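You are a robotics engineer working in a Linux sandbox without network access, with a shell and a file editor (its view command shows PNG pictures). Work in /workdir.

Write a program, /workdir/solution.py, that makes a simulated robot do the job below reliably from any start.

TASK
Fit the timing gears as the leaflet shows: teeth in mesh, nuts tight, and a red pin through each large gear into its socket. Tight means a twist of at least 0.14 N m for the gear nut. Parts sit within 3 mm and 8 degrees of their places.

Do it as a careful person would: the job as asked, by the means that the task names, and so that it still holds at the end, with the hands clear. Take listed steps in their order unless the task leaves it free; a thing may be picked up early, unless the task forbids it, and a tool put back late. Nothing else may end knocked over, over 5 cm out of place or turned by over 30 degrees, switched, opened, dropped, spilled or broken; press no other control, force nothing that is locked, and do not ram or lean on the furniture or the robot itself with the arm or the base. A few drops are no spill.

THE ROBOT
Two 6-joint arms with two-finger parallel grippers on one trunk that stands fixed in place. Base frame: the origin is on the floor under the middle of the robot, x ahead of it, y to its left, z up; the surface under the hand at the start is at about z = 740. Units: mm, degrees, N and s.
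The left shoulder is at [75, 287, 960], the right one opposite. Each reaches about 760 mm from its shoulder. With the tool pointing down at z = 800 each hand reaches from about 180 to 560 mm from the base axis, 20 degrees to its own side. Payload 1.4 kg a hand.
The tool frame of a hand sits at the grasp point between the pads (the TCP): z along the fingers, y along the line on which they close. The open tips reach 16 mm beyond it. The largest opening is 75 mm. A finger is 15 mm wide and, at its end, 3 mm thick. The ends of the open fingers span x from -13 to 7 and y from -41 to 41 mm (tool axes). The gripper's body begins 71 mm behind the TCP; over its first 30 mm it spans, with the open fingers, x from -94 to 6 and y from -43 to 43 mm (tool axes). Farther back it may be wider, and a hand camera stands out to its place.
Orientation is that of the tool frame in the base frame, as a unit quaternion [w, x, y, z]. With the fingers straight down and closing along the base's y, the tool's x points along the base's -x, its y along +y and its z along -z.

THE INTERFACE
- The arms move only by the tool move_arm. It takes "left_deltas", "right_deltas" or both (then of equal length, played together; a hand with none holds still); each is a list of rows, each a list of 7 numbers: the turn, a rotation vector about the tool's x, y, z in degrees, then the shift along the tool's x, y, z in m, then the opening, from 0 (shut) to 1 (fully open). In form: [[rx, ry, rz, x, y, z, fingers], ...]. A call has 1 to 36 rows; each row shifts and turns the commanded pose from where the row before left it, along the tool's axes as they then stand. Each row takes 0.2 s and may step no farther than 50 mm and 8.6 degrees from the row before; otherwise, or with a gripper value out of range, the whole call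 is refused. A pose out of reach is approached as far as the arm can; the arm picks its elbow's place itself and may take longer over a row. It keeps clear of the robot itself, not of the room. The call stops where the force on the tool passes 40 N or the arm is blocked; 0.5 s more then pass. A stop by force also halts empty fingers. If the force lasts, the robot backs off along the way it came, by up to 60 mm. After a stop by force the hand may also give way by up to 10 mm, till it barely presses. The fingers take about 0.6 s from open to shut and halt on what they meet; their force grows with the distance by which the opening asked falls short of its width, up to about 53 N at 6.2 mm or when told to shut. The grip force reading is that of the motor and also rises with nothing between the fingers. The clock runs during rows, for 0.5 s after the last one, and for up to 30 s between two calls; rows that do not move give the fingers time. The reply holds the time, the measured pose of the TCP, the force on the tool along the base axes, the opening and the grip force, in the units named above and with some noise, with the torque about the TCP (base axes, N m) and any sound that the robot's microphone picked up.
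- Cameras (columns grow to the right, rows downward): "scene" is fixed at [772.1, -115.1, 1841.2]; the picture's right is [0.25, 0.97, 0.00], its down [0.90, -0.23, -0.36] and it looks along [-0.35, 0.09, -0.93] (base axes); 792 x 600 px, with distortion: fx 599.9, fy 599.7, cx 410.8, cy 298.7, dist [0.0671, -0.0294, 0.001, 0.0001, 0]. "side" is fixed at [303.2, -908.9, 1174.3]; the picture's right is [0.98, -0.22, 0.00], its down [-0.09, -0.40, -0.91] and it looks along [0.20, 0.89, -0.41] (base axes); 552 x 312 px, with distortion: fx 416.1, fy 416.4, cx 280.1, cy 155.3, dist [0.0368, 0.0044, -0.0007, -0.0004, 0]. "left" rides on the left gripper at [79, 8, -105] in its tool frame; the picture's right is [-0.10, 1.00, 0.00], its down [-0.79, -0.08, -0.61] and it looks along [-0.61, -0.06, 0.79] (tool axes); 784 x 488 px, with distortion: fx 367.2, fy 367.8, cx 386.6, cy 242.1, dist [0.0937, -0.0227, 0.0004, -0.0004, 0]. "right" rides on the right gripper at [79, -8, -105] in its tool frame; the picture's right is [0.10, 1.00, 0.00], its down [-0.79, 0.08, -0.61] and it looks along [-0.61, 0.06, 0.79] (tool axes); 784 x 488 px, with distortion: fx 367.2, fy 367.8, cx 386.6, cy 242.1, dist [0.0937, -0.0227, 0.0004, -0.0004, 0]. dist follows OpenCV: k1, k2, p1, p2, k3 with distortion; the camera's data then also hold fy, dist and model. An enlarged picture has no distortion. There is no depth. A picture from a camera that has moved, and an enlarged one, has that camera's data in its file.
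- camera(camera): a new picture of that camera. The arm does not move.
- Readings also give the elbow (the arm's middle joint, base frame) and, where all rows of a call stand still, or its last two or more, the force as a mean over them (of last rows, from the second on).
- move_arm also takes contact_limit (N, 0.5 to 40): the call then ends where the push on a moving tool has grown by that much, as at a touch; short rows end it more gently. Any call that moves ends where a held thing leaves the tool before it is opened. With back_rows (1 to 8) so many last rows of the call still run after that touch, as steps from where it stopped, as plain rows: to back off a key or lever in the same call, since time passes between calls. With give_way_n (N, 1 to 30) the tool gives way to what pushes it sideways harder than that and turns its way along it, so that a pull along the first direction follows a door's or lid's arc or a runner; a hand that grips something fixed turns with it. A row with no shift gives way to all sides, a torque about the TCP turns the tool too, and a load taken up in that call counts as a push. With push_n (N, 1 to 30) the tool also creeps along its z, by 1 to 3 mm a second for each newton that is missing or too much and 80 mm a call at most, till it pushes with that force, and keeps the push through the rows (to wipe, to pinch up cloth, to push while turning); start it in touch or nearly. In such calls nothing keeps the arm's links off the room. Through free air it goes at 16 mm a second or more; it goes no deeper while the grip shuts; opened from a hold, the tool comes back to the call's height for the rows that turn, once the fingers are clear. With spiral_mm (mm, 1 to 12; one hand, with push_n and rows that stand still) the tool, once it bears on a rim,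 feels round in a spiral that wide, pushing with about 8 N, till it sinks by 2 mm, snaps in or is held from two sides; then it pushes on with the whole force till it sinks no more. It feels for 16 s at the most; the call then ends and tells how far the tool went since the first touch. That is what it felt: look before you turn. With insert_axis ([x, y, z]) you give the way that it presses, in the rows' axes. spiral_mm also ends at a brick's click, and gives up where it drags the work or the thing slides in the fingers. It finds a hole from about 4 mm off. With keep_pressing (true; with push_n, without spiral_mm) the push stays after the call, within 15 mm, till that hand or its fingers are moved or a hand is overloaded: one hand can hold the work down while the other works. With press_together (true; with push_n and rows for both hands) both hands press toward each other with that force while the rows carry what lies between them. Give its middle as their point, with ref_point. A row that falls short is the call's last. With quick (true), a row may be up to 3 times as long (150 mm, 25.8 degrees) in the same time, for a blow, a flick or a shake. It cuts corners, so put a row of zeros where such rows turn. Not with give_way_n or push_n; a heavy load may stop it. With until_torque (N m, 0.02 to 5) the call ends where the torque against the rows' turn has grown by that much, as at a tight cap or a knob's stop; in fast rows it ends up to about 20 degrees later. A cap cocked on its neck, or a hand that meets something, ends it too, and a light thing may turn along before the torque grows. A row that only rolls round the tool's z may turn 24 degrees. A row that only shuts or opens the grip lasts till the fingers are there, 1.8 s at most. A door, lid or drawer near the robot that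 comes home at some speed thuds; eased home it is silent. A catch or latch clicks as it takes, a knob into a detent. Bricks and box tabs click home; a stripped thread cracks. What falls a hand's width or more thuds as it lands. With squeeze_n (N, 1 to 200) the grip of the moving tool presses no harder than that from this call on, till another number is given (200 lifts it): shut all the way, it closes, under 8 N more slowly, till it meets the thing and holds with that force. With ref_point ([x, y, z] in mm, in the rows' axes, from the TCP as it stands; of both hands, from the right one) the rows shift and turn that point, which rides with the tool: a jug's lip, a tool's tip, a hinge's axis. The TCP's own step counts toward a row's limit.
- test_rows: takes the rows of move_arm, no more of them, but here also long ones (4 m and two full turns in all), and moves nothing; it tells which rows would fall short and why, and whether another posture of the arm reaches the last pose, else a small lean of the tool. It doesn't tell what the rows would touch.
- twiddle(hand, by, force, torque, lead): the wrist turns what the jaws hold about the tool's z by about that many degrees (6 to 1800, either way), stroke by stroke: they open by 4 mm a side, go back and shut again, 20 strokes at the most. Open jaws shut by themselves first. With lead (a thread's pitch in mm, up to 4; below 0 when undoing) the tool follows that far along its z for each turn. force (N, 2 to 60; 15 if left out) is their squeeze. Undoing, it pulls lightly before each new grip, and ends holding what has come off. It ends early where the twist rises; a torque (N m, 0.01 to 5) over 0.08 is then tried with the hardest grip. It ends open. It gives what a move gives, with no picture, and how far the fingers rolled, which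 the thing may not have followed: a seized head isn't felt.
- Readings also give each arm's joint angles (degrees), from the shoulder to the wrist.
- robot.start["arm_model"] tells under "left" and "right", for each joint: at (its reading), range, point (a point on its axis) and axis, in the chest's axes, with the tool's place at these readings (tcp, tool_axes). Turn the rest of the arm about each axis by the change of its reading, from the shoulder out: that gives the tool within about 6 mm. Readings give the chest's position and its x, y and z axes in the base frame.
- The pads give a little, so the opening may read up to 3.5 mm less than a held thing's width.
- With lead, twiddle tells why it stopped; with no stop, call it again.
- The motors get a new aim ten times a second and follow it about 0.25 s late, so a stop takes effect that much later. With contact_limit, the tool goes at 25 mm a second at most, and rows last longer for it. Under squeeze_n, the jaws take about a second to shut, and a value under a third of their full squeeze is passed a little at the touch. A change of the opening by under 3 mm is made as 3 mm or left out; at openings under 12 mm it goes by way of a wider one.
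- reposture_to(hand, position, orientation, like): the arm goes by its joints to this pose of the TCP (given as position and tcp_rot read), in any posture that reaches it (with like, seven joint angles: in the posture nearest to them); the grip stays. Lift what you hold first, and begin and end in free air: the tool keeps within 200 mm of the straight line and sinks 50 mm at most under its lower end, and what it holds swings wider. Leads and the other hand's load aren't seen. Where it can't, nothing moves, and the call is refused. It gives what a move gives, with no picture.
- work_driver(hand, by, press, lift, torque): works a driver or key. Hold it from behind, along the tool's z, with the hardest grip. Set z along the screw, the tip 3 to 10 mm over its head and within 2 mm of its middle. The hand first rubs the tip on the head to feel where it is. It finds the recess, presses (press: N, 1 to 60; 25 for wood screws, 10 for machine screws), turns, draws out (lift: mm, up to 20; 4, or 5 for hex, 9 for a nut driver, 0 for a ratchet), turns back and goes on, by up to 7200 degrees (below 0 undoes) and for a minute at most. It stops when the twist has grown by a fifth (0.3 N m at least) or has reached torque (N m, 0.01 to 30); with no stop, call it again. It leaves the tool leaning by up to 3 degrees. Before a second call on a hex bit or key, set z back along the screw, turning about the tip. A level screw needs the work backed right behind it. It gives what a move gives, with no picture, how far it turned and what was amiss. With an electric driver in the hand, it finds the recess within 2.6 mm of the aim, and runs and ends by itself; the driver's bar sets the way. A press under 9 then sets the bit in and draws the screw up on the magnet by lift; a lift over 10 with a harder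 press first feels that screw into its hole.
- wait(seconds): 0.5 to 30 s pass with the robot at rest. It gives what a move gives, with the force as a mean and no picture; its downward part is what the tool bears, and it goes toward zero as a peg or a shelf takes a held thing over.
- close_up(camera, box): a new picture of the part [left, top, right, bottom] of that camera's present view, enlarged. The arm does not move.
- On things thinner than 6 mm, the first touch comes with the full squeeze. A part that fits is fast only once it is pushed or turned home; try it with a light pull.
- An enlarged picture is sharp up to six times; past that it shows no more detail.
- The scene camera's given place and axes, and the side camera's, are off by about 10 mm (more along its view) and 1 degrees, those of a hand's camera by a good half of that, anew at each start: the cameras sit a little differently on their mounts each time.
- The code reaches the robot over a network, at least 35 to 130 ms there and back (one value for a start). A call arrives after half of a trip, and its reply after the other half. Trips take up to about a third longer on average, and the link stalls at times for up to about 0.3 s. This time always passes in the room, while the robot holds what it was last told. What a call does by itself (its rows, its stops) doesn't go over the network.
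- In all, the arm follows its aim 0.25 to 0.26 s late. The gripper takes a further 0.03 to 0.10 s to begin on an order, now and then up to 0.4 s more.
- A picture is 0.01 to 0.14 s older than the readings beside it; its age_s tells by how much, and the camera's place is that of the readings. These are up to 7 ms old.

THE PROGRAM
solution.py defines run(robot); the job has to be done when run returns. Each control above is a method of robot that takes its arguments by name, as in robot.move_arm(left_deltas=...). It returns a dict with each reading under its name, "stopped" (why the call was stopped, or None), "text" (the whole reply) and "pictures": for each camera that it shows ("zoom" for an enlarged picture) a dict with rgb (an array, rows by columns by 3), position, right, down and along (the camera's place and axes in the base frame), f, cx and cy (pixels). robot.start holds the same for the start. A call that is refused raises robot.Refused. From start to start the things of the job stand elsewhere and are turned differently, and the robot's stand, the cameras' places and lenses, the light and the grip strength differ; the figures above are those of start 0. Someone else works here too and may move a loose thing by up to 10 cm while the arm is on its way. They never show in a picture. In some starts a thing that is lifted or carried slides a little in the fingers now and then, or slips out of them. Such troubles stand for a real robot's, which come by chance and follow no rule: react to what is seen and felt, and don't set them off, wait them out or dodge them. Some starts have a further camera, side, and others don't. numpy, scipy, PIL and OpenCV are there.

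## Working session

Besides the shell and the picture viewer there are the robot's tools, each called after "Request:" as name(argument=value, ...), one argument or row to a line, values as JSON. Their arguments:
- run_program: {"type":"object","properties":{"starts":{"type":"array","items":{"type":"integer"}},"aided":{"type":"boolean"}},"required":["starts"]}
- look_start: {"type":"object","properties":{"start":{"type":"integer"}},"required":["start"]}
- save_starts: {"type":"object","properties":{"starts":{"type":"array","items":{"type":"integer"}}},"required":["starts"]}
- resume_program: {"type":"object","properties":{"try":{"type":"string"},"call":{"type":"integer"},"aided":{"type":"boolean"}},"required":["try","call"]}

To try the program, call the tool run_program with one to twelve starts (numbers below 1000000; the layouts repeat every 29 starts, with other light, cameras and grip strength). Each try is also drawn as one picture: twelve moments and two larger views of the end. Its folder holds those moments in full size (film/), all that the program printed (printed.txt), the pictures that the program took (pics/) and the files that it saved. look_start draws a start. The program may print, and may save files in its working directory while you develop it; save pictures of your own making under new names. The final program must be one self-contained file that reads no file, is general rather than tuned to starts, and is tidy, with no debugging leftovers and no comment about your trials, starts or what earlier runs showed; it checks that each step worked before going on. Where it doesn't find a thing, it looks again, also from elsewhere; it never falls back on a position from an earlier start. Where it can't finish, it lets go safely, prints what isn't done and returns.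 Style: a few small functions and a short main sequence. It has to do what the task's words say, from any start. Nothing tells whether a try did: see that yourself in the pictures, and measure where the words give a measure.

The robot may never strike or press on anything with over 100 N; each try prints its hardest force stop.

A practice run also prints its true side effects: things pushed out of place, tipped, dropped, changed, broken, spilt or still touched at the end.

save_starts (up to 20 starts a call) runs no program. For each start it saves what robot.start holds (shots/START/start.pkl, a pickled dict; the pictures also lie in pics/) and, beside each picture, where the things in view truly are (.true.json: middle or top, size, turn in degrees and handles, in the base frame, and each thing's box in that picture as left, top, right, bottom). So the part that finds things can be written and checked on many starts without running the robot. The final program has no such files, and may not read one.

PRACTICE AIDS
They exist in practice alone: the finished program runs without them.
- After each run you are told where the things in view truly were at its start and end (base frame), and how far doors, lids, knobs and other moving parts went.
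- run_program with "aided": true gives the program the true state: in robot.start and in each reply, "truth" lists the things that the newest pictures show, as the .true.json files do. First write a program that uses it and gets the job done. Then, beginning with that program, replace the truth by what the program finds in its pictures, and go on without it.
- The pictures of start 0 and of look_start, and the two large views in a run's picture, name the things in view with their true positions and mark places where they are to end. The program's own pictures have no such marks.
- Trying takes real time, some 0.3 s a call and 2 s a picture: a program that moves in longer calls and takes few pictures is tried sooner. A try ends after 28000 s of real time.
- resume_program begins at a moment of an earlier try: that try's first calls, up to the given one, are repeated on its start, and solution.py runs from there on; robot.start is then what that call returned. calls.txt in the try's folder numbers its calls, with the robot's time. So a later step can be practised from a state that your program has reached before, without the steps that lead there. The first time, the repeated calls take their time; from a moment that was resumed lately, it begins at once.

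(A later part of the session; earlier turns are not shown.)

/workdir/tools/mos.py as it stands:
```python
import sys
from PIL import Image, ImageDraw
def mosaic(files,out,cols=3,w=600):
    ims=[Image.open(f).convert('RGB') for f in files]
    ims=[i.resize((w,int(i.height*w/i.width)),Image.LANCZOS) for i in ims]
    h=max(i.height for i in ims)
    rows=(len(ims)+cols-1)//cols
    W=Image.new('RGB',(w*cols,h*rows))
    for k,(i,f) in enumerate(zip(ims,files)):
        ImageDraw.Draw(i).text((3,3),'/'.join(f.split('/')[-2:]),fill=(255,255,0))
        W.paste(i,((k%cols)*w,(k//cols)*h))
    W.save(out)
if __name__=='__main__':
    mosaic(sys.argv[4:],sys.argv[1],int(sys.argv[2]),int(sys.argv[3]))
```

View /workdir/runs/022_start0/film.png

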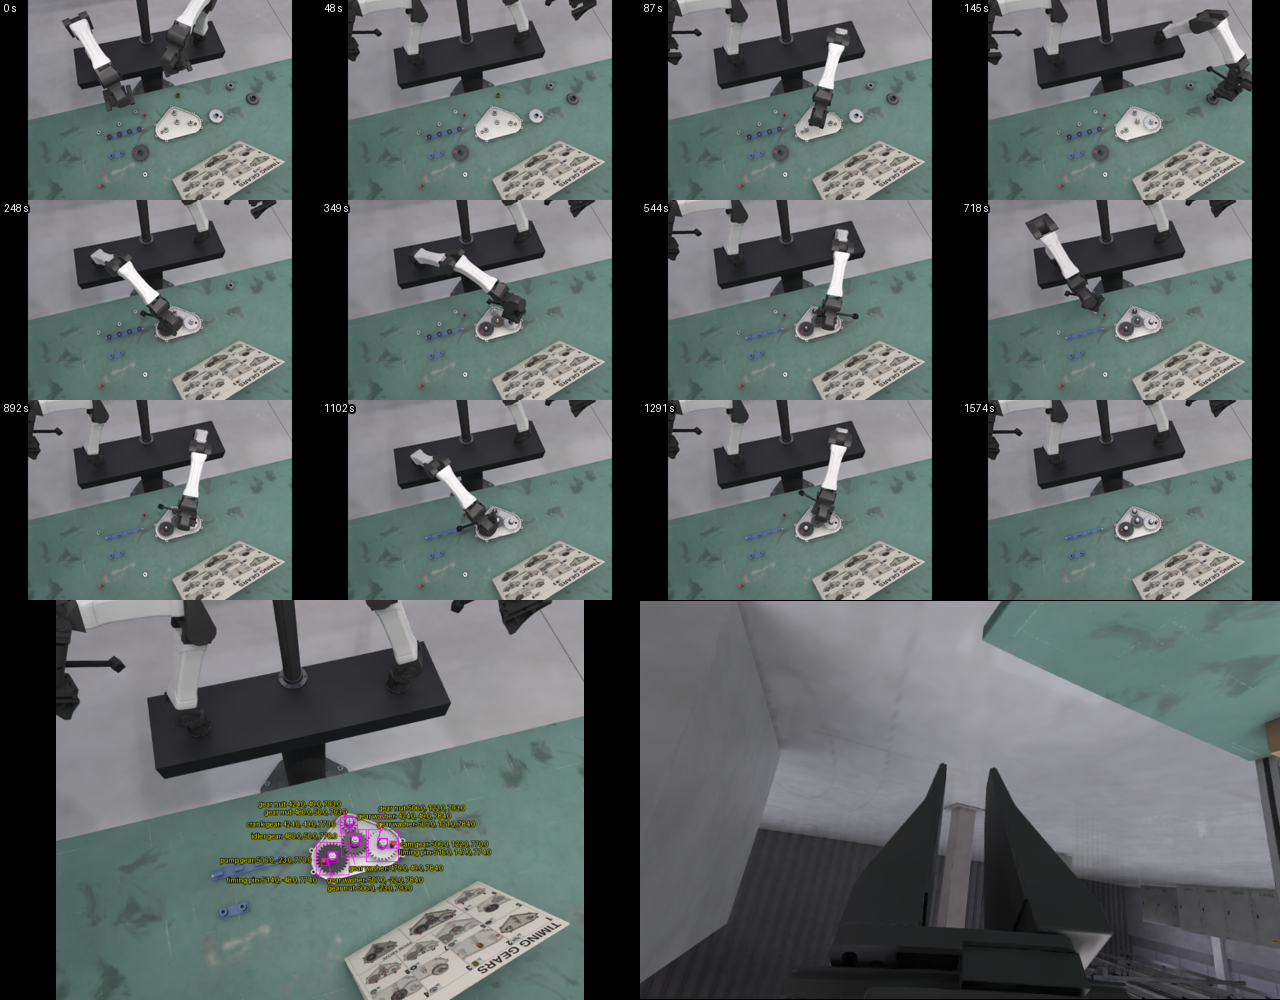

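```bash
cd /workdir && grep -v "held 0\.\|case .* innov\|plan_move" runs/022_start0/log.txt | cut -c1-170 | awk -F'[[ ]' '($2>=356 && $2<=373) || ($2>=398 && $2<=516) || ($2>=735 && $2<=776) || $2>=891'
```

```text
[356 t412]   press None n27 at (29.1 -69.4 60.5 y20.1 t0.7) F [0.8, -0.2, 1.7]
[358 t412]   height_seen off [3.75 2.94] z 60.9 tilt [1.32 0.5 ] yaw 0.0
[361 t414]   height_seen off [-0.68 -0.2 ] z 63.3 tilt [0.75 0.18] yaw -0.0
[364 t418]   press None n1 at (27.7 -70.4 61.6 y20.0 t0.3) F [0.9, 0.1, -0.3]
[366 t418]   height_seen off [1.54 2.68] z 62.3 tilt [ 0.02 -0.45] yaw 0.0
[367 t424]   press None n27 at (26.7 -70.7 57.0 y19.8 t0.2) F [-1.9, -1.2, -0.2]
[368 t426]  press None n1 at (26.7 -71.2 49.9 y19.8 t0.1) F [-3.2, -2.2, -0.1]
[368 t426]  > leave  right pump washer  3.50
[371 t430]   > sits  right washer@(521.9 -40.3 49.9 y20.2 t0.1)  3.50
[373 t430]    inspect right washer@(521.7 -40.5 42.2 y20.2 t0.7) 0.46 case:(26.5 -71.5 42.2 y19.8 t0.7)
[373 t430]  ===== 9 fit_washer crank real 161 cpu 5
[373 t430]  > bring  washer 
[398 t455]    inspect right washer@(439.8 30.4 41.7 y40.5 t0.2) 0.69 case:(-55.0 0.0 41.7 y40.1 t0.2)
[398 t455]  ===== 10 start_nut cam real 194 cpu 6
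[398 t455]  > bring  nut 
[400 t459]   inspect right nut@(422.6 -289.7 0.0 y50.0 t0.0) 0.91
[402 t460]   inspect right nut@(422.9 -289.7 0.0 y50.5 t0.0) 0.86
[404 t462]   inspect right nut@(423.5 -289.0 -0.0 y50.4 t0.0) 0.84
[406 t465]   grasp_part width 16.0 off [1.27 0.04 0.23 0.12 0.36 0.37]
[411 t471]  > enter  right (520.4 102.8 55.5 y100.4 t0.0) 62.00 0.80
[414 t473]   height_seen off [ 2.83 -1.14] z 68.0 tilt [-0.07  0.02] yaw -0.3
[419 t478]   press None n1 at (26.1 73.1 61.0 y100.1 t0.5) F [-1.3, -1.3, 3.3]
[421 t478]   height_seen off [0.76 0.66] z 61.0 tilt [ 0.03 -0.31] yaw 0.1
[422 t485]   press None n27 at (25.4 72.5 55.5 y100.1 t0.1) F [-0.9, -1.1, 1.0]
[423 t486]  press 3 n1 at (26.8 71.7 55.4 y100.0 t0.1) F [-5.8, -3.9, 3.7]
[423 t486]  > leave  right cam nut  2.50
[426 t490]   > sits  right nut@(521.0 102.6 55.4 y100.4 t0.1)  2.50
[428 t490]    inspect right nut@(520.3 102.9 56.0 y100.3 t0.1) 0.79 case:(26.1 72.0 56.0 y99.9 t0.1)
[428 t490]  ===== 11 tighten_nut cam real 249 cpu 8
[428 t490]  plan_strokes (left 5 76.81 -103.19)
[432 t505]  inspect left nut@(520.3 103.2 55.5 y100.5 t0.4) 0.70 case:(26.0 72.3 55.5 y100.1 t0.4)
[438 t516]  stroke (148.43 False) (7.5, 0.3) z 54.9 tip [ 0.39 -1.62  7.95]
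[440 t516]  inspect left nut@(520.4 103.1 55.4 y-48.2 t0.6) 0.57 case:(26.1 72.2 55.4 y-48.6 t0.6)
[445 t532]  stroke (179.92 False) (7.5, 0.3) z 54.7 tip [ 1.05 -0.49  6.2 ]
[450 t547]  stroke (179.69 False) (7.5, 0.3) z 53.9 tip [-0.46  0.13  5.09]
[455 t562]  stroke (180.25 False) (7.5, 0.3) z 53.2 tip [-1.32 -1.31  5.45]
[457 t562]  inspect left nut@(520.4 102.9 53.1 y131.9 t0.7) 0.62 case:(26.2 72.0 53.1 y131.5 t0.7)
[462 t577]  stroke (179.65 False) (7.5, 0.3) z 52.3 tip [-0.24  0.9   4.48]
[467 t592]  stroke (180.34 False) (7.5, 0.3) z 51.6 tip [-0.47  0.46  5.94]
[472 t607]  stroke (179.93 False) (7.5, 0.3) z 50.8 tip [-0.17 -0.29  5.76]
[474 t607]  inspect left nut@(520.5 103.0 50.8 y-47.9 t0.7) 0.64 case:(26.2 72.1 50.8 y-48.3 t0.7)
[479 t623]  stroke (180.42 False) (7.5, 0.3) z 50.0 tip [-0.32 -0.21  5.57]
[484 t638]  stroke (179.60 False) (7.5, 0.3) z 49.3 tip [-0.4  -0.11  5.56]
[489 t653]  stroke (179.92 False) (7.5, 0.3) z 48.5 tip [-0.33 -0.48  5.42]
[491 t653]  inspect left nut@(520.5 103.1 48.5 y132.4 t0.7) 0.62 case:(26.2 72.2 48.5 y132.0 t0.7)
[496 t668]  stroke (179.99 False) (7.5, 0.3) z 47.8 tip [-0.16  0.82  5.02]
[501 t683]  stroke (180.41 False) (7.5, 0.3) z 47.0 tip [-1.05 -0.43  5.16]
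[504 t693]  !! stopped in row 7 (left hand): the torque grew by the amount asked; the commanded pose is now the measured one
[506 t695]  stroke (39.96 True) (7.5, 0.3) z 46.8 tip [-0.65  0.49  5.97]
[508 t695]  inspect left nut@(520.2 103.0 46.7 y91.8 t0.3) 0.63 case:(25.9 72.1 46.7 y91.4 t0.3)
[511 t701]  !! stopped in row 8 (left hand): the torque grew by the amount asked; the commanded pose is now the measured one
[513 t703]  stroke (7.98 True) (2.5, 0.5) z 46.6 tip [-0.56 -0.65  1.55]
[515 t703]  inspect left nut@(520.2 103.0 46.7 y84.8 t0.3) 0.69 case:(26.0 72.1 46.7 y84.4 t0.3)
[516 t705]  ===== 12 start_nut idler real 631 cpu 10
[516 t705]  > bring  nut 
[737 t1144]  stroke (120.03 False) (7.5, 0.3) z 49.0 tip [ 0.82 -0.28  8.51]
[739 t1144]  inspect right nut@(521.3 -40.9 49.1 y-35.9 t0.3) 0.79 case:(26.0 -71.8 49.1 y-36.3 t0.3)
[744 t1156]  stroke (119.50 False) (7.5, 0.3) z 48.6 tip [ 0.7  -0.68  4.8 ]
[749 t1168]  stroke (120.38 False) (7.5, 0.3) z 48.1 tip [ 1.57 -0.8   6.6 ]
[754 t1180]  stroke (119.57 False) (7.5, 0.3) z 47.6 tip [ 0.65 -0.96  6.49]
[756 t1180]  inspect right nut@(521.2 -41.0 47.5 y-35.6 t0.3) 0.79 case:(26.0 -71.9 47.5 y-36.0 t0.3)
[761 t1192]  stroke (119.88 False) (7.5, 0.3) z 47.0 tip [ 0.12 -0.76  6.45]
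[764 t1202]  !! stopped in row 17 (right hand): the torque grew by the amount asked; the commanded pose is now the measured one
[766 t1204]  stroke (119.00 True) (7.5, 0.3) z 46.5 tip [ 2.2  -0.52  6.84]
[768 t1204]  inspect right nut@(521.3 -40.9 46.6 y85.5 t0.2) 0.67 case:(26.0 -71.8 46.6 y85.1 t0.2)
[771 t1214]  !! stopped in row 8 (right hand): the torque grew by the amount asked; the commanded pose is now the measured one
[773 t1216]  stroke (11.41 True) (2.5, 0.5) z 46.5 tip [2.78 1.08 5.8 ]
[775 t1216]  inspect right nut@(521.4 -41.0 46.4 y75.4 t0.3) 0.76 case:(26.2 -71.9 46.4 y75.0 t0.3)
[776 t1217]  ===== 16 start_nut crank real 1622 cpu 18
[776 t1217]  > bring  nut 
[891 t1458]  ===== 18 fit_pin cam real 2115 cpu 22
[891 t1458]  > time_gears  cam
[894 t1461]   inspect left large gear@(520.9 103.4 17.0 y70.8 t0.2) 0.91 case:(26.7 72.5 17.0 y70.5 t0.2)
[895 t1461]   inspect left idler gear@(495.6 31.1 17.6 y-61.1 t0.4) 0.89 case:(0.9 0.4 17.6 y-61.4 t0.4)
[896 t1461]   inspect left large gear@(521.8 -41.1 17.0 y-70.4 t0.1) 0.90 case:(26.5 -72.1 17.0 y-70.8 t0.1)
[896 t1461]   see_gears timing [np.float64(4.2), np.float64(2.0)]
[899 t1465]   inspect left large gear@(521.0 103.4 17.2 y70.8 t0.1) 0.92 case:(26.7 72.5 17.2 y70.4 t0.1)
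[901 t1468]   grasp_part width 29.0 off [-0.86 -0.66 -0.2   0.07 -0.16  0.22]
[902 t1470]   press 0 n1 at (27.6 71.9 17.7 y66.1 t0.4) F [-0.5, -0.1, -1.4]
[908 t1475]   inspect left large gear@(521.3 102.8 17.1 y66.6 t0.3) 0.92 case:(27.0 71.9 17.1 y66.2 t0.3)
[909 t1475]   inspect left idler gear@(495.5 30.9 17.6 y-59.4 t0.5) 0.90 case:(0.8 0.2 17.6 y-59.8 t0.5)
[910 t1475]   inspect left large gear@(521.9 -41.2 17.1 y-70.8 t0.1) 0.91 case:(26.7 -72.1 17.1 y-71.2 t0.1)
[910 t1475]   see_gears timing [np.float64(-0.1), np.float64(1.5)]
[910 t1475]  > bring  pin 
[912 t1478]   inspect left pin@(414.3 -141.0 -0.1 y0.0 t0.0) 0.80
[914 t1480]   inspect left pin@(413.3 -141.9 -0.2 y0.0 t0.1) 0.78
[916 t1481]   inspect left pin@(412.9 -142.5 -0.3 y0.0 t0.1) 0.78
[919 t1485]   grasp_part width 12.5 off [ 0.43 -0.32  0.02  0.11 -0.2   0.22]
[925 t1491]  inspect left large gear@(520.8 103.1 17.3 y66.8 t0.3) 0.86 case:(26.6 72.2 17.3 y66.4 t0.3)
[925 t1491]  > enter  left (531.5 127.9 8.1 y90.4 t0.0) 28.60 0.80
[928 t1494]   height_seen off [ 2.52 -1.06] z 33.0 tilt [-0.13  0.02] yaw -0.2
[931 t1498]   press None n1 at (40.1 96.4 28.8 y89.7 t0.6) F [1.7, 0.0, 5.1]
[933 t1498]   height_seen off [ 2.42 -1.63] z 27.9 tilt [2.01 2.19] yaw -0.4
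[934 t1505]   press None n27 at (41.2 95.6 28.7 y89.5 t1.2) F [-0.7, 0.2, 0.7]
[936 t1505]   height_seen off [ 3.97 -1.99] z 27.8 tilt [-0.94  0.5 ] yaw -0.6
[939 t1506]   height_seen off [-0.51 -0.5 ] z 31.7 tilt [ 0.09 -0.2 ] yaw -0.6
[940 t1508]   press None n1 at (37.4 97.1 21.2 y89.6 t0.2) F [-0.5, 0.4, -0.2]
[941 t1510]  press None n1 at (37.7 96.6 10.5 y89.5 t0.2) F [0.3, 0.9, 1.0]
[941 t1510]  > drive_home  left (531.0 127.5 8.1 y90.4 t0.0)
[942 t1511]   press 1.5 n1 at (37.5 96.8 7.8 y89.6 t0.3) F [-0.8, 0.3, 2.3]
[944 t1511]   height_seen off [0.6 0.7] z 7.1 tilt [-0.17 -0.33] yaw -0.4
[944 t1511]  > leave  left cam pin 
[947 t1515]   > sits  left pin@(531.6 128.2 7.1 y90.0 t0.4)  1.50
[949 t1515]    inspect left pin@(531.2 127.4 7.4 y90.0 t0.3) 0.90 case:(37.1 96.4 7.4 y89.6 t0.3)
[949 t1515]  ===== 19 fit_pin pump real 2229 cpu 25
[949 t1515]  > bring  pin 
[952 t1528]   inspect right pin@(718.3 -423.4 -0.1 y-8.5 t0.0) 0.82
[954 t1529]   inspect right pin@(718.1 -423.0 -0.1 y-8.5 t0.1) 0.79
[956 t1530]   inspect right pin@(717.4 -422.0 -0.1 y-8.5 t0.1) 0.79
[961 t1536]   grasp_part width 12.5 off [-1.18 -1.07 -0.79  0.26  0.1   0.05]
[967 t1543]  inspect right large gear@(521.6 -41.0 17.7 y-70.6 t0.1) 0.88 case:(26.3 -72.0 17.7 y-71.0 t0.1)
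[967 t1543]  > enter  right (530.5 -66.5 8.1 y80.4 t0.0) 28.60 0.80
[970 t1545]   height_seen off [-1.37 -5.62] z 31.3 tilt [0.52 6.28] yaw 0.1
[973 t1550]   press None n1 at (34.6 -97.0 26.5 y79.9 t0.4) F [1.5, -1.8, 3.0]
[975 t1550]   height_seen off [-0.66  2.21] z 27.0 tilt [ 1.54 -0.28] yaw -0.5
[976 t1556]   press None n27 at (35.1 -97.9 19.7 y79.9 t0.3) F [-0.3, -0.3, 0.8]
[977 t1558]  press None n1 at (34.9 -98.1 12.5 y79.8 t0.3) F [-0.9, -0.3, 2.3]
[979 t1558]  height_seen off [0.74 0.21] z 13.1 tilt [0.03 0.32] yaw -0.2
[979 t1558]  > drive_home  right (529.5 -66.6 8.1 y80.4 t0.0)
[980 t1560]   press 1.5 n1 at (35.1 -98.0 11.2 y79.8 t0.1) F [-3.3, -1.8, 4.1]
[982 t1560]   height_seen off [0.57 0.25] z 12.3 tilt [-0.01 -0.08] yaw -0.2
[983 t1563]   press 2 n4 at (35.5 -98.1 8.2 y79.9 t0.1) F [-3.3, -1.1, 3.6]
[985 t1563]   height_seen off [ 0.2  -0.03] z 9.2 tilt [ 0.37 -0.15] yaw -0.2
[985 t1563]  > leave  right pump pin 
[988 t1567]   > sits  right pin@(529.7 -66.7 9.2 y80.2 t0.4)  1.50
[990 t1567]    inspect right pin@(529.2 -66.1 7.6 y80.2 t0.5) 0.85 case:(33.8 -97.1 7.6 y79.8 t0.5)
[990 t1567]  > free_hands 
[991 t1574]  END
```

```bash
cd /workdir && awk -F'[[ ]' '($2>=949 && $2<=976)' runs/022_start0/log.txt | cut -c1-170; python3 tools/mos.py pics/a.png 3 600 runs/022_start0/ov/{0963_1,0965_1,0966_1,0969_1,0970_1,0974_1}.jpg
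```

```text
[949 t1515]    inspect left pin@(531.2 127.4 7.4 y90.0 t0.3) 0.90 case:(37.1 96.4 7.4 y89.6 t0.3)
[949 t1515]  ===== 19 fit_pin pump real 2229 cpu 25
[949 t1515]  > bring  pin 
[949 t1515]   plan_move right pick (706.4 -417.0 53.0 y-8.5 t136.0) goal (529.5 -66.6 8.1 y80.4 t0.0) tool (527.9 -76.1 61.2 y80.4 t136.0) direct True
[952 t1528]   inspect right pin@(718.3 -423.4 -0.1 y-8.5 t0.0) 0.82
[952 t1528]   plan_move right pick (708.0 -421.8 52.4 y-8.5 t132.0) goal (529.5 -66.6 8.1 y80.4 t0.0) tool (527.8 -76.9 60.6 y80.4 t132.0) direct True
[954 t1529]   inspect right pin@(718.1 -423.0 -0.1 y-8.5 t0.1) 0.79
[956 t1530]   inspect right pin@(717.4 -422.0 -0.1 y-8.5 t0.1) 0.79
[961 t1536]   grasp_part width 12.5 off [-1.18 -1.07 -0.79  0.26  0.1   0.05]
[963 t1538]   held 0.63 moved [ 0.46  0.22  1.92 -0.12 -0.31  0.13]
[963 t1538]   held 0.63 moved [ 0.39  0.26  2.05 -0.1  -0.2   0.11]
[965 t1543]   held 0.65 moved [ 0.27 -0.04 -0.48  0.01 -0.29 -0.01]
[965 t1543]   held 0.67 moved [ 0.33 -0.06 -0.57 -0.   -0.41  0.  ]
[966 t1543]   case right 0.77 innov [0.52 0.24 0.75]
[967 t1543]  inspect right large gear@(521.6 -41.0 17.7 y-70.6 t0.1) 0.88 case:(26.3 -72.0 17.7 y-71.0 t0.1)
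[967 t1543]  > enter  right (530.5 -66.5 8.1 y80.4 t0.0) 28.60 0.80
[969 t1545]   held 0.38 moved [ 0.14 -0.12  1.6  -0.15  0.44  0.16]
[969 t1545]   held 0.53 moved [ 1.61 -0.58 -1.04  0.89  5.92 -1.07]
[970 t1545]   case right 0.64 innov [-0.27  0.07 -0.1 ]
[970 t1545]   height_seen off [-1.37 -5.62] z 31.3 tilt [0.52 6.28] yaw 0.1
[973 t1550]   press None n1 at (34.6 -97.0 26.5 y79.9 t0.4) F [1.5, -1.8, 3.0]
[974 t1550]   held 0.64 moved [ 0.33  0.19 -0.43 -0.68  0.19  0.91]
[974 t1550]   held 0.77 moved [-1.23  0.53  1.71 -0.51  0.05  0.69]
[975 t1550]   case right 0.63 innov [ 0.44 -0.53  0.57]
[975 t1550]   height_seen off [-0.66  2.21] z 27.0 tilt [ 1.54 -0.28] yaw -0.5
[976 t1556]   press None n27 at (35.1 -97.9 19.7 y79.9 t0.3) F [-0.3, -0.3, 0.8]
```

View /workdir/pics/a.png

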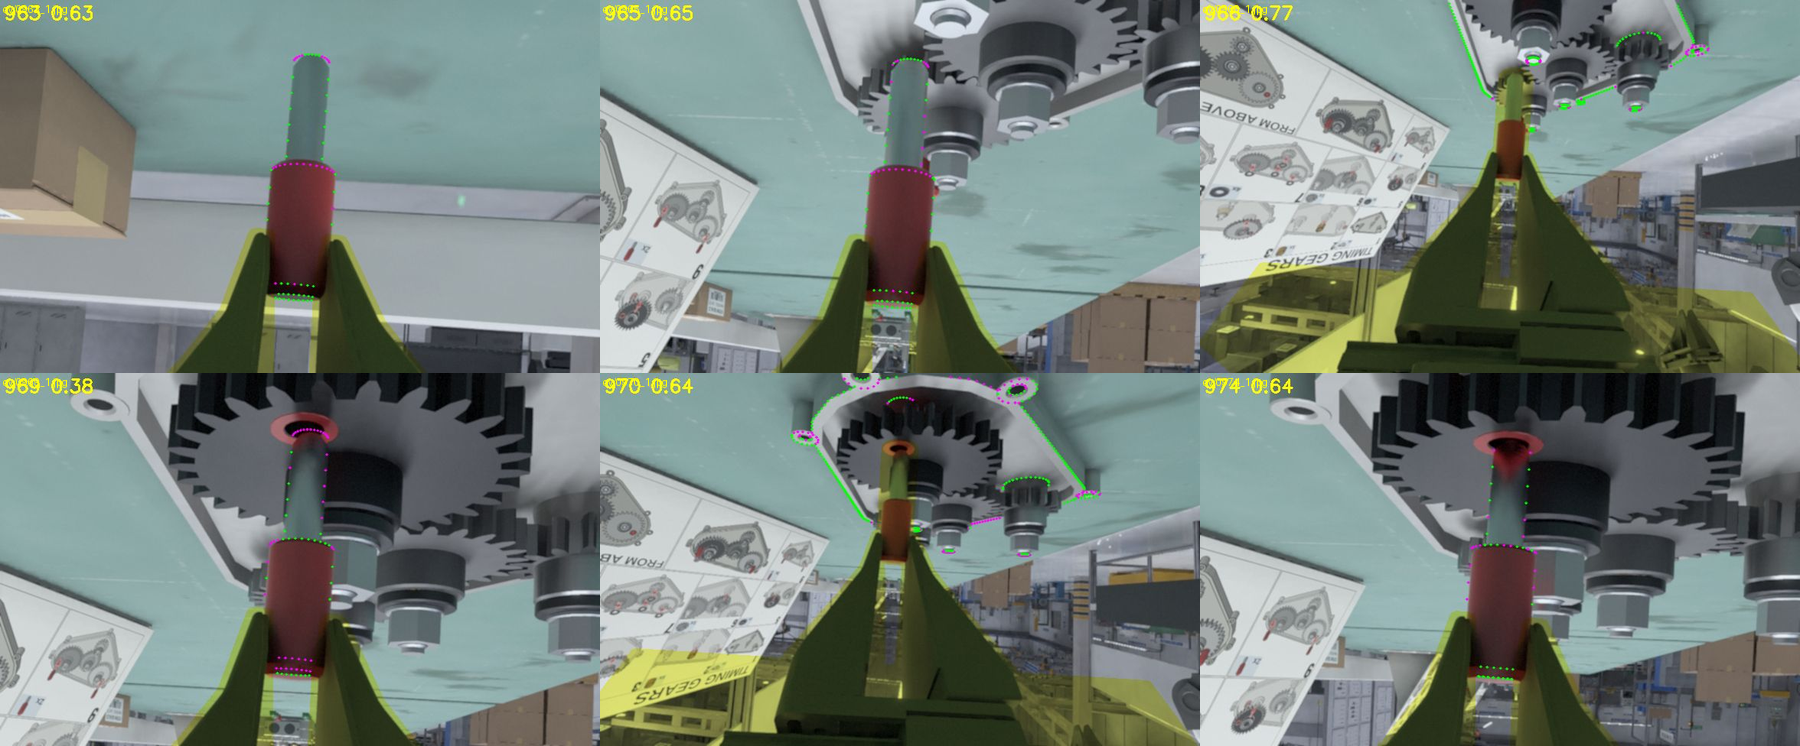

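```bash
cd /workdir; wc -l src/* dev/* tools/*; cat tools/build.sh; cat src/a_geom.py src/b_shape.py src/c_parts.py
```

```text
    81 src/a_geom.py
    74 src/b_shape.py
   120 src/c_parts.py
   140 src/d_vision.py
    51 src/e_camera.py
   204 src/f_arm.py
   211 src/g_survey.py
   165 src/h_plan.py
   274 src/i_skills.py
   192 src/j_steps.py
    40 dev/base0.py
    14 dev/body.py
    10 dev/cam_touch.py
    24 dev/e1.py
    35 dev/e2.py
    55 dev/e3.py
    10 dev/fol.py
    48 dev/kin.py
    21 dev/m1.py
    28 dev/m2.py
    32 dev/rec.py
     1 dev/res.py
     1 dev/skip.py
    15 dev/snap.py
   138 dev/vis0.py
   116 dev/wrap.py
    93 dev/x1.py
   160 dev/x2.py
    16 tools/ba0.py
    36 tools/ba1.py
    40 tools/ba2.pkl
    37 tools/ba2.py
    61 tools/ba3.py
     5 tools/build.sh
    35 tools/cal1.py
     5 tools/ed.py
     4 tools/ex.py
    32 tools/fin1.py
    44 tools/fin2.py
     7 tools/fol.py
    14 tools/lay.py
    25 tools/lib.py
    14 tools/mos.py
    28 tools/parts_fit.py
    43 tools/plan_test.py
    41 tools/replay.py
    51 tools/rim.py
    10 tools/rp.py
    17 tools/servo.py
     9 tools/servo2.py
    17 tools/servo3.py
    11 tools/study.py
    13 tools/t.py
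    14 tools/t1.py
    19 tools/t2.py
    11 tools/t3.py
    17 tools/top.py
    24 tools/top2.py
  3053 total
#!/bin/bash
# build.sh UPTO devfiles... : src files up to that letter + dev files
cd /workdir; u=$1; shift
(for f in src/*.py; do b=$(basename $f); [[ ! ${b:0:1} > $u ]] && cat $f; done; for f in "$@"; do cat dev/$f; done) > solution.py
python3 -c "import ast;ast.parse(open('/workdir/solution.py').read())"
import itertools
from contextlib import suppress

import cv2
import numpy as np
from scipy.linalg import block_diag
from scipy.spatial.transform import Rotation

# Lengths are in mm and angles in degrees. The world frame is the base frame, raised to the table top.
TABLE = 740.0
X, Y, Z = np.eye(3)
inv, norm = np.linalg.inv, np.linalg.norm


class Trouble(Exception):
    """A step has not worked."""


# ---------------------------------------------------------------- geometry

def rot(axis, angle=1.0):
    return cv2.Rodrigues(np.radians(angle) * np.asarray(axis, float))[0]


def pose(R=np.eye(3), p=(0, 0, 0)):
    T = np.eye(4)
    T[:3, :3], T[:3, 3] = R, p
    return T


def shift(p):
    return pose(p=p)


def upright(p, yaw=0.0):
    return pose(rot(Z, yaw), p)


def nudge(v):
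    """The motion with shift v[:3] and rotation vector v[3:]."""
    return pose(rot(v[3:]), v[:3])


def twist(T):
    """The inverse of nudge."""
    return np.r_[T[:3, 3], np.degrees(cv2.Rodrigues(T[:3, :3].copy())[0].ravel())]


def apply(T, points):
    return np.asarray(points) @ T[:3, :3].T + T[:3, 3]


def polar(r, angle, z=0.0):
    a = np.radians(angle)
    return np.stack(np.broadcast_arrays(r * np.cos(a), r * np.sin(a), z), -1)


def bearing(v):
    return np.degrees(np.arctan2(v[1], v[0]))


def wrap(angle, period=360.0):
    return (angle + period / 2) % period - period / 2


def yaw_of(T):
    return bearing(T[:3, 1]) - 90


def tilt_of(T):
    return np.degrees(np.arccos(np.clip(T[..., 2, 2], -1, 1)))


def about(point, R):
    return pose(R, point - R @ point)


def slope(function, x):
    """How the pose function(x) moves, in its own frame, with each element of x."""
    back = inv(function(x))
    return np.stack([twist(back @ function(x + 0.02 * e)) / 0.02 for e in np.eye(len(x))], 1)


# ---------------------------------------------------------------- shapes

class Shape:
    """The edges of a thing, and the upright rings (x, y, inner r, outer r, low z, high z) that it fills."""

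    def __init__(self):
        self.points, self.tangents, self.faces = np.zeros((0, 3)), np.zeros((0, 3)), np.zeros((0, 2, 3))
        self.walls, self.rings = np.zeros((0, 6)), np.zeros((0, 6))

    def add(self, points, tangents, faces=0):
        """Adds points of edges; faces are the normals of the two surfaces that meet there."""
        self.points, self.tangents = np.vstack([self.points, points]), np.vstack([self.tangents, tangents])
        self.faces = np.vstack([self.faces, np.broadcast_to(faces, (len(points), 2, 3))])
        return self

    def circle(self, r, z, at=(0, 0), count=32, slopes=((0, 0), (0, 0))):
        angles = (np.arange(count) + 0.5) * 360 / count
        faces = np.stack([polar(dz, angles, -dr) for dr, dz in slopes], 1)
        return self.add(polar(r, angles, z) + [*at, 0], polar(1, angles + 90), faces)

    def path(self, corners, spacing):
        corners = np.asarray(corners, float)
        for a, b in zip(corners, corners[1:]):
            count = max(1, round(norm(b - a) / spacing))
            steps = (np.arange(count)[:, None] + 0.5) / count
            self.add(a + steps * (b - a), np.tile((b - a) / norm(b - a), (count, 1)))
        return self

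    def solid(self, inner, outer, low, high, at=(0, 0)):
        self.rings = np.vstack([self.rings, [*at, inner or -1, outer, low, high]])
        return self

    def lathe(self, profile, bore=0, at=(0, 0), smooth=()):
        """A turned body; its (r, z) profile has a sharp edge at each corner that is not listed as smooth."""
        slopes = [(1, 0), *np.diff(profile, axis=0), (-1, 0)]
        for k, (r, z) in enumerate(profile):
            if k not in smooth:
                self.circle(r, z, at, slopes=slopes[k:k + 2])
        for (r0, z0), (r1, z1) in zip(profile, profile[1:]):
            if z1 > z0:
                self.solid(bore, min(r0, r1), z0, z1, at)
            if z1 > z0 + 3:
                self.walls = np.vstack([self.walls, [*at, r0, z0, r1, z1]])
        return self

    def edges(self, eye):
        """The sharp edges, and the outlines that the round walls show to this eye."""
        facing = np.einsum('nfi,ni->nf', self.faces, eye - self.points).max(1) >= 0
        points, tangents = [self.points[facing]], [self.tangents[facing]]
        steps = np.arange(1, 7)[:, None] / 7
        for x, y, r0, z0, r1, z1 in self.walls:
            ray = eye[:2] - (x, y)
            level = r0 + (r1 - r0) * (eye[2] - z0) / (z1 - z0)
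            half = np.degrees(np.arccos(np.clip(level / norm(ray), -1, 1)))
            for angle in (bearing(ray) - half, bearing(ray) + half):
                low, high = polar(r0, angle, z0), polar(r1, angle, z1)
                points.append(low + steps * (high - low) + [x, y, 0])
                tangents.append(np.tile((high - low) / norm(high - low), (6, 1)))
        return np.vstack(points), np.vstack(tangents)


def hidden(points, eye, rings, slack=0.15):
    """Which of the points the rings hide from the eye."""
    x, y, inner, outer, low, high = rings.T
    ray = eye - points
    rise = np.where(abs(ray[:, 2:]) < 1e-6, 1e-6, ray[:, 2:])
    a, b = (np.clip((z - points[:, 2:]) / rise, 0, 1) for z in (low + slack, high - slack))
    enter, leave = np.minimum(a, b), np.maximum(a, b)
    px, py, dx, dy = points[:, :1] - x, points[:, 1:2] - y, ray[:, :1], ray[:, 1:2]
    nearest = np.clip(-(px * dx + py * dy) / (dx * dx + dy * dy + 1e-9), enter, leave)
    r0, r1, r2 = (np.hypot(px + t * dx, py + t * dy) for t in (nearest, enter, leave))
    return ((leave > enter) & (r0 < outer - slack) & (np.maximum(r1, r2) > inner + slack)).any(1)


# ---------------------------------------------------------------- the case, the parts and the hand

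# Places on the case are given from the idler's stud.
STUDS = {'cam': (26.1, 71.9), 'idler': (0, 0), 'pump': (26.1, -71.9), 'crank': (-55.6, 0)}
SOCKETS = {'cam': (36.95, 96.55), 'pump': (34.1, -97.6)}
LUGS = [(-97, -6.9), (-25.7, 105.3), (27, 134.8), (66, 120.5), (87.1, -84.9), (47.7, -131), (-12, -120.9)]
FLOOR, SOCKET_TOP, BOSS, SHOULDER, NUT_SEAT, THREAD_START, STUD_TIP = 8.1, 16.2, 17.6, 42.1, 46.2, 55.5, 62.0
FACE, HUB_TOP, PIN_CIRCLE, NUT_TOP, RACK_TOP, THREAD_PITCH = 11.0, 24.0, 27.0, 12.65, 12.0, 1.5


def case_shape():
    shape = Shape()
    for at in STUDS.values():
        shape.lathe([(15.9, FLOOR), (14.4, BOSS), (8.9, BOSS), (8.9, 40.2), (7.5, SHOULDER), (4.9, SHOULDER),
                     (4.9, 61), (3.95, STUD_TIP)], at=at, smooth=(5, 6))
    for at in SOCKETS.values():
        shape.lathe([(7.8, FLOOR), (7.8, SOCKET_TOP)], 4.1, at).circle(4.1, SOCKET_TOP, at)
    for at in LUGS:
        shape.circle(7, 17, at, 16).circle(3.1, 16.2, at, 12).solid(4, 7, 0, 17, at)
    half = np.vstack([polar(59.2, np.arange(10, 131, 20), 16.6) + [*STUDS['cam'], 0],
                      polar(38, np.array([150, 170]), 16.6) + [*STUDS['crank'], 0]])
    return shape.path(np.vstack([half, half[::-1] * [1, -1, 1], half[:1]]), 3.5)


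def gear_shape(teeth, hub, bore):
    """A tooth lies on the x axis."""
    shape = Shape().lathe([(hub, FACE), (hub, 23.15), (hub - 0.82, HUB_TOP)], bore)
    shape.circle(bore + 1.2, HUB_TOP).circle(bore, 22.7)
    radii = np.array([-3.95, 0, 3, 3, 0, -3.95]) + 1.5 * teeth
    tooth = np.degrees(np.array([-2.35, -2.06, -0.68, 0.68, 2.06, 2.35]) / radii)
    corners = polar(np.tile(radii, teeth), (np.arange(teeth)[:, None] * 360 / teeth + tooth).ravel(), FACE)
    return shape.path(np.vstack([corners, corners[:1]]), 2.5).solid(bore, radii[0], 0, FACE)


def nut_shape():
    """A flat faces along the y axis."""
    shape = Shape().circle(10.25, 1.1).circle(5.18, NUT_TOP).solid(5, 8.5, 0, NUT_TOP)
    corners = polar(9.815, np.arange(7) * 60, NUT_TOP)
    for corner in corners[:6]:
        shape.path([corner - 10 * Z, corner], 2.5)
    return shape.path(corners, 1.5)


class Kind:
    """A kind of part, standing on its frame's origin."""

    def __init__(self, name, count, shape, bulk, face, width, pinch, weight, period=0.0):
        self.name, self.count, self.shape, self.weight = name, count, shape, weight
        self.bulk = bulk  # the cylinders (radius, top) that hold it
        self.radius, self.height = np.max(bulk, 0)
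        self.face = face  # the height of the edges that tell it from above
        self.width, self.pinch = width, pinch  # its width, and the fingertips' height, in a grip
        self.period = period  # the least turn after which its outline is the same; 0 if it is round


def gear_kind(name, count, teeth, hub, bore):
    bulk = [(1.5 * teeth + 3, FACE), (hub, HUB_TOP)]
    return Kind(name, count, gear_shape(teeth, hub, bore), bulk, FACE, 2 * hub, 13.5, teeth ** 2 / 175, 360 / teeth)


CASE = case_shape()
LARGE = gear_kind('large gear', 2, 28, 14.95, 9.15)
LARGE.shape.circle(7.42, FACE, (PIN_CIRCLE, 0)).circle(4.3, FACE, (PIN_CIRCLE, 0))
IDLER = gear_kind('idler gear', 1, 23, 16.93, 12.15)
CRANK = gear_kind('crank gear', 1, 14, 14.95, 9.15)
BUSH = Kind('bush', 1, Shape().lathe([(11.93, 0.6), (11.93, 23.15), (11.15, 24)], 9.2).circle(9.97, 24),
            [(12, 24)], 24, 24, 10, 0.4)
WASHER = Kind('washer', 4, Shape().lathe([(13.5, 0), (13.9, 0.4), (13.9, 3.6), (13.5, 4)], 5.4).circle(6.35, 4),
              [(14, 4)], 4, 28, -2, 0.15)
NUT = Kind('nut', 4, nut_shape(), [(10, 13)], NUT_TOP, 17, 4, 0.2, 60)
PIN = Kind('pin', 2, Shape().lathe([(3.9, 0), (3.9, 25), (7, 25), (7, 50), (5.55, 52)], smooth=(1,)),
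           [(7, 52)], 52, 14, 38, 0.2)
KINDS = LARGE, IDLER, CRANK, PIN, BUSH, WASHER, NUT
GEARS = {'cam': LARGE, 'idler': IDLER, 'pump': LARGE, 'crank': CRANK}

# A finger's cross-sections: z, rear x and thickness. Its front lies at FINGER_FRONT.
FINGER = [(16, -6.3, 3), (-11, -30, 7.6), (-26, -48, 13.6), (-42, -75, 21), (-60, -94, 29)]
FINGER_FRONT = 5.1


def finger_outline(opening):
    shape = Shape()
    for side in (1, -1):
        pad = [(-27, 0.3, -8), (-7.3, 0, 15)], [(-5.3, 0, 16), (4.1, 0, 16)]
        back = [(FINGER_FRONT, thickness, z) for z, _, thickness in FINGER[:3]]
        for line in (*pad, back, [(FINGER_FRONT, 0.3, 16), (FINGER_FRONT, 2.2, 16)]):
            shape.path((np.array(line) + [0, opening / 2, 0]) * [1, side, 1], 1.0)
    return shape


def finger_blocks(opening):
    """The corners of the convex blocks that the two fingers are made of."""
    rims = np.array([[(FINGER_FRONT, 0, z), (FINGER_FRONT, thickness, z), (rear, 3, z), (rear, 0, z)]
                     for z, rear, thickness in FINGER]) + [0, opening / 2, 0]
    return [np.vstack(pair) * [1, side, 1] for side in (1, -1) for pair in zip(rims, rims[1:])]


class Part:
    """A part at its pose T. Its shade is its brightness beside the table's."""

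    def __init__(self, kind, T):
        self.kind, self.T, self.shade = kind, T, 1.0

    def middle(self):
        return apply(self.T, self.kind.height / 2 * Z)

    def hulls(self):
        """Points on the rims of the cylinders that hold the part, in its own frame."""
        return [np.vstack([polar(radius, np.arange(0, 360, 20), z) for z in (0, top)]) for radius, top in self.kind.bulk]

    def rings(self):
        """Upright cylinders that hold the part."""
        rings = []
        for hull in self.hulls():
            points = apply(self.T, hull)
            middle = points.mean(0)[:2]
            rings.append([*middle, -1, norm(points[:, :2] - middle, axis=1).max(), min(points[:, 2]), max(points[:, 2])])
        return rings
```

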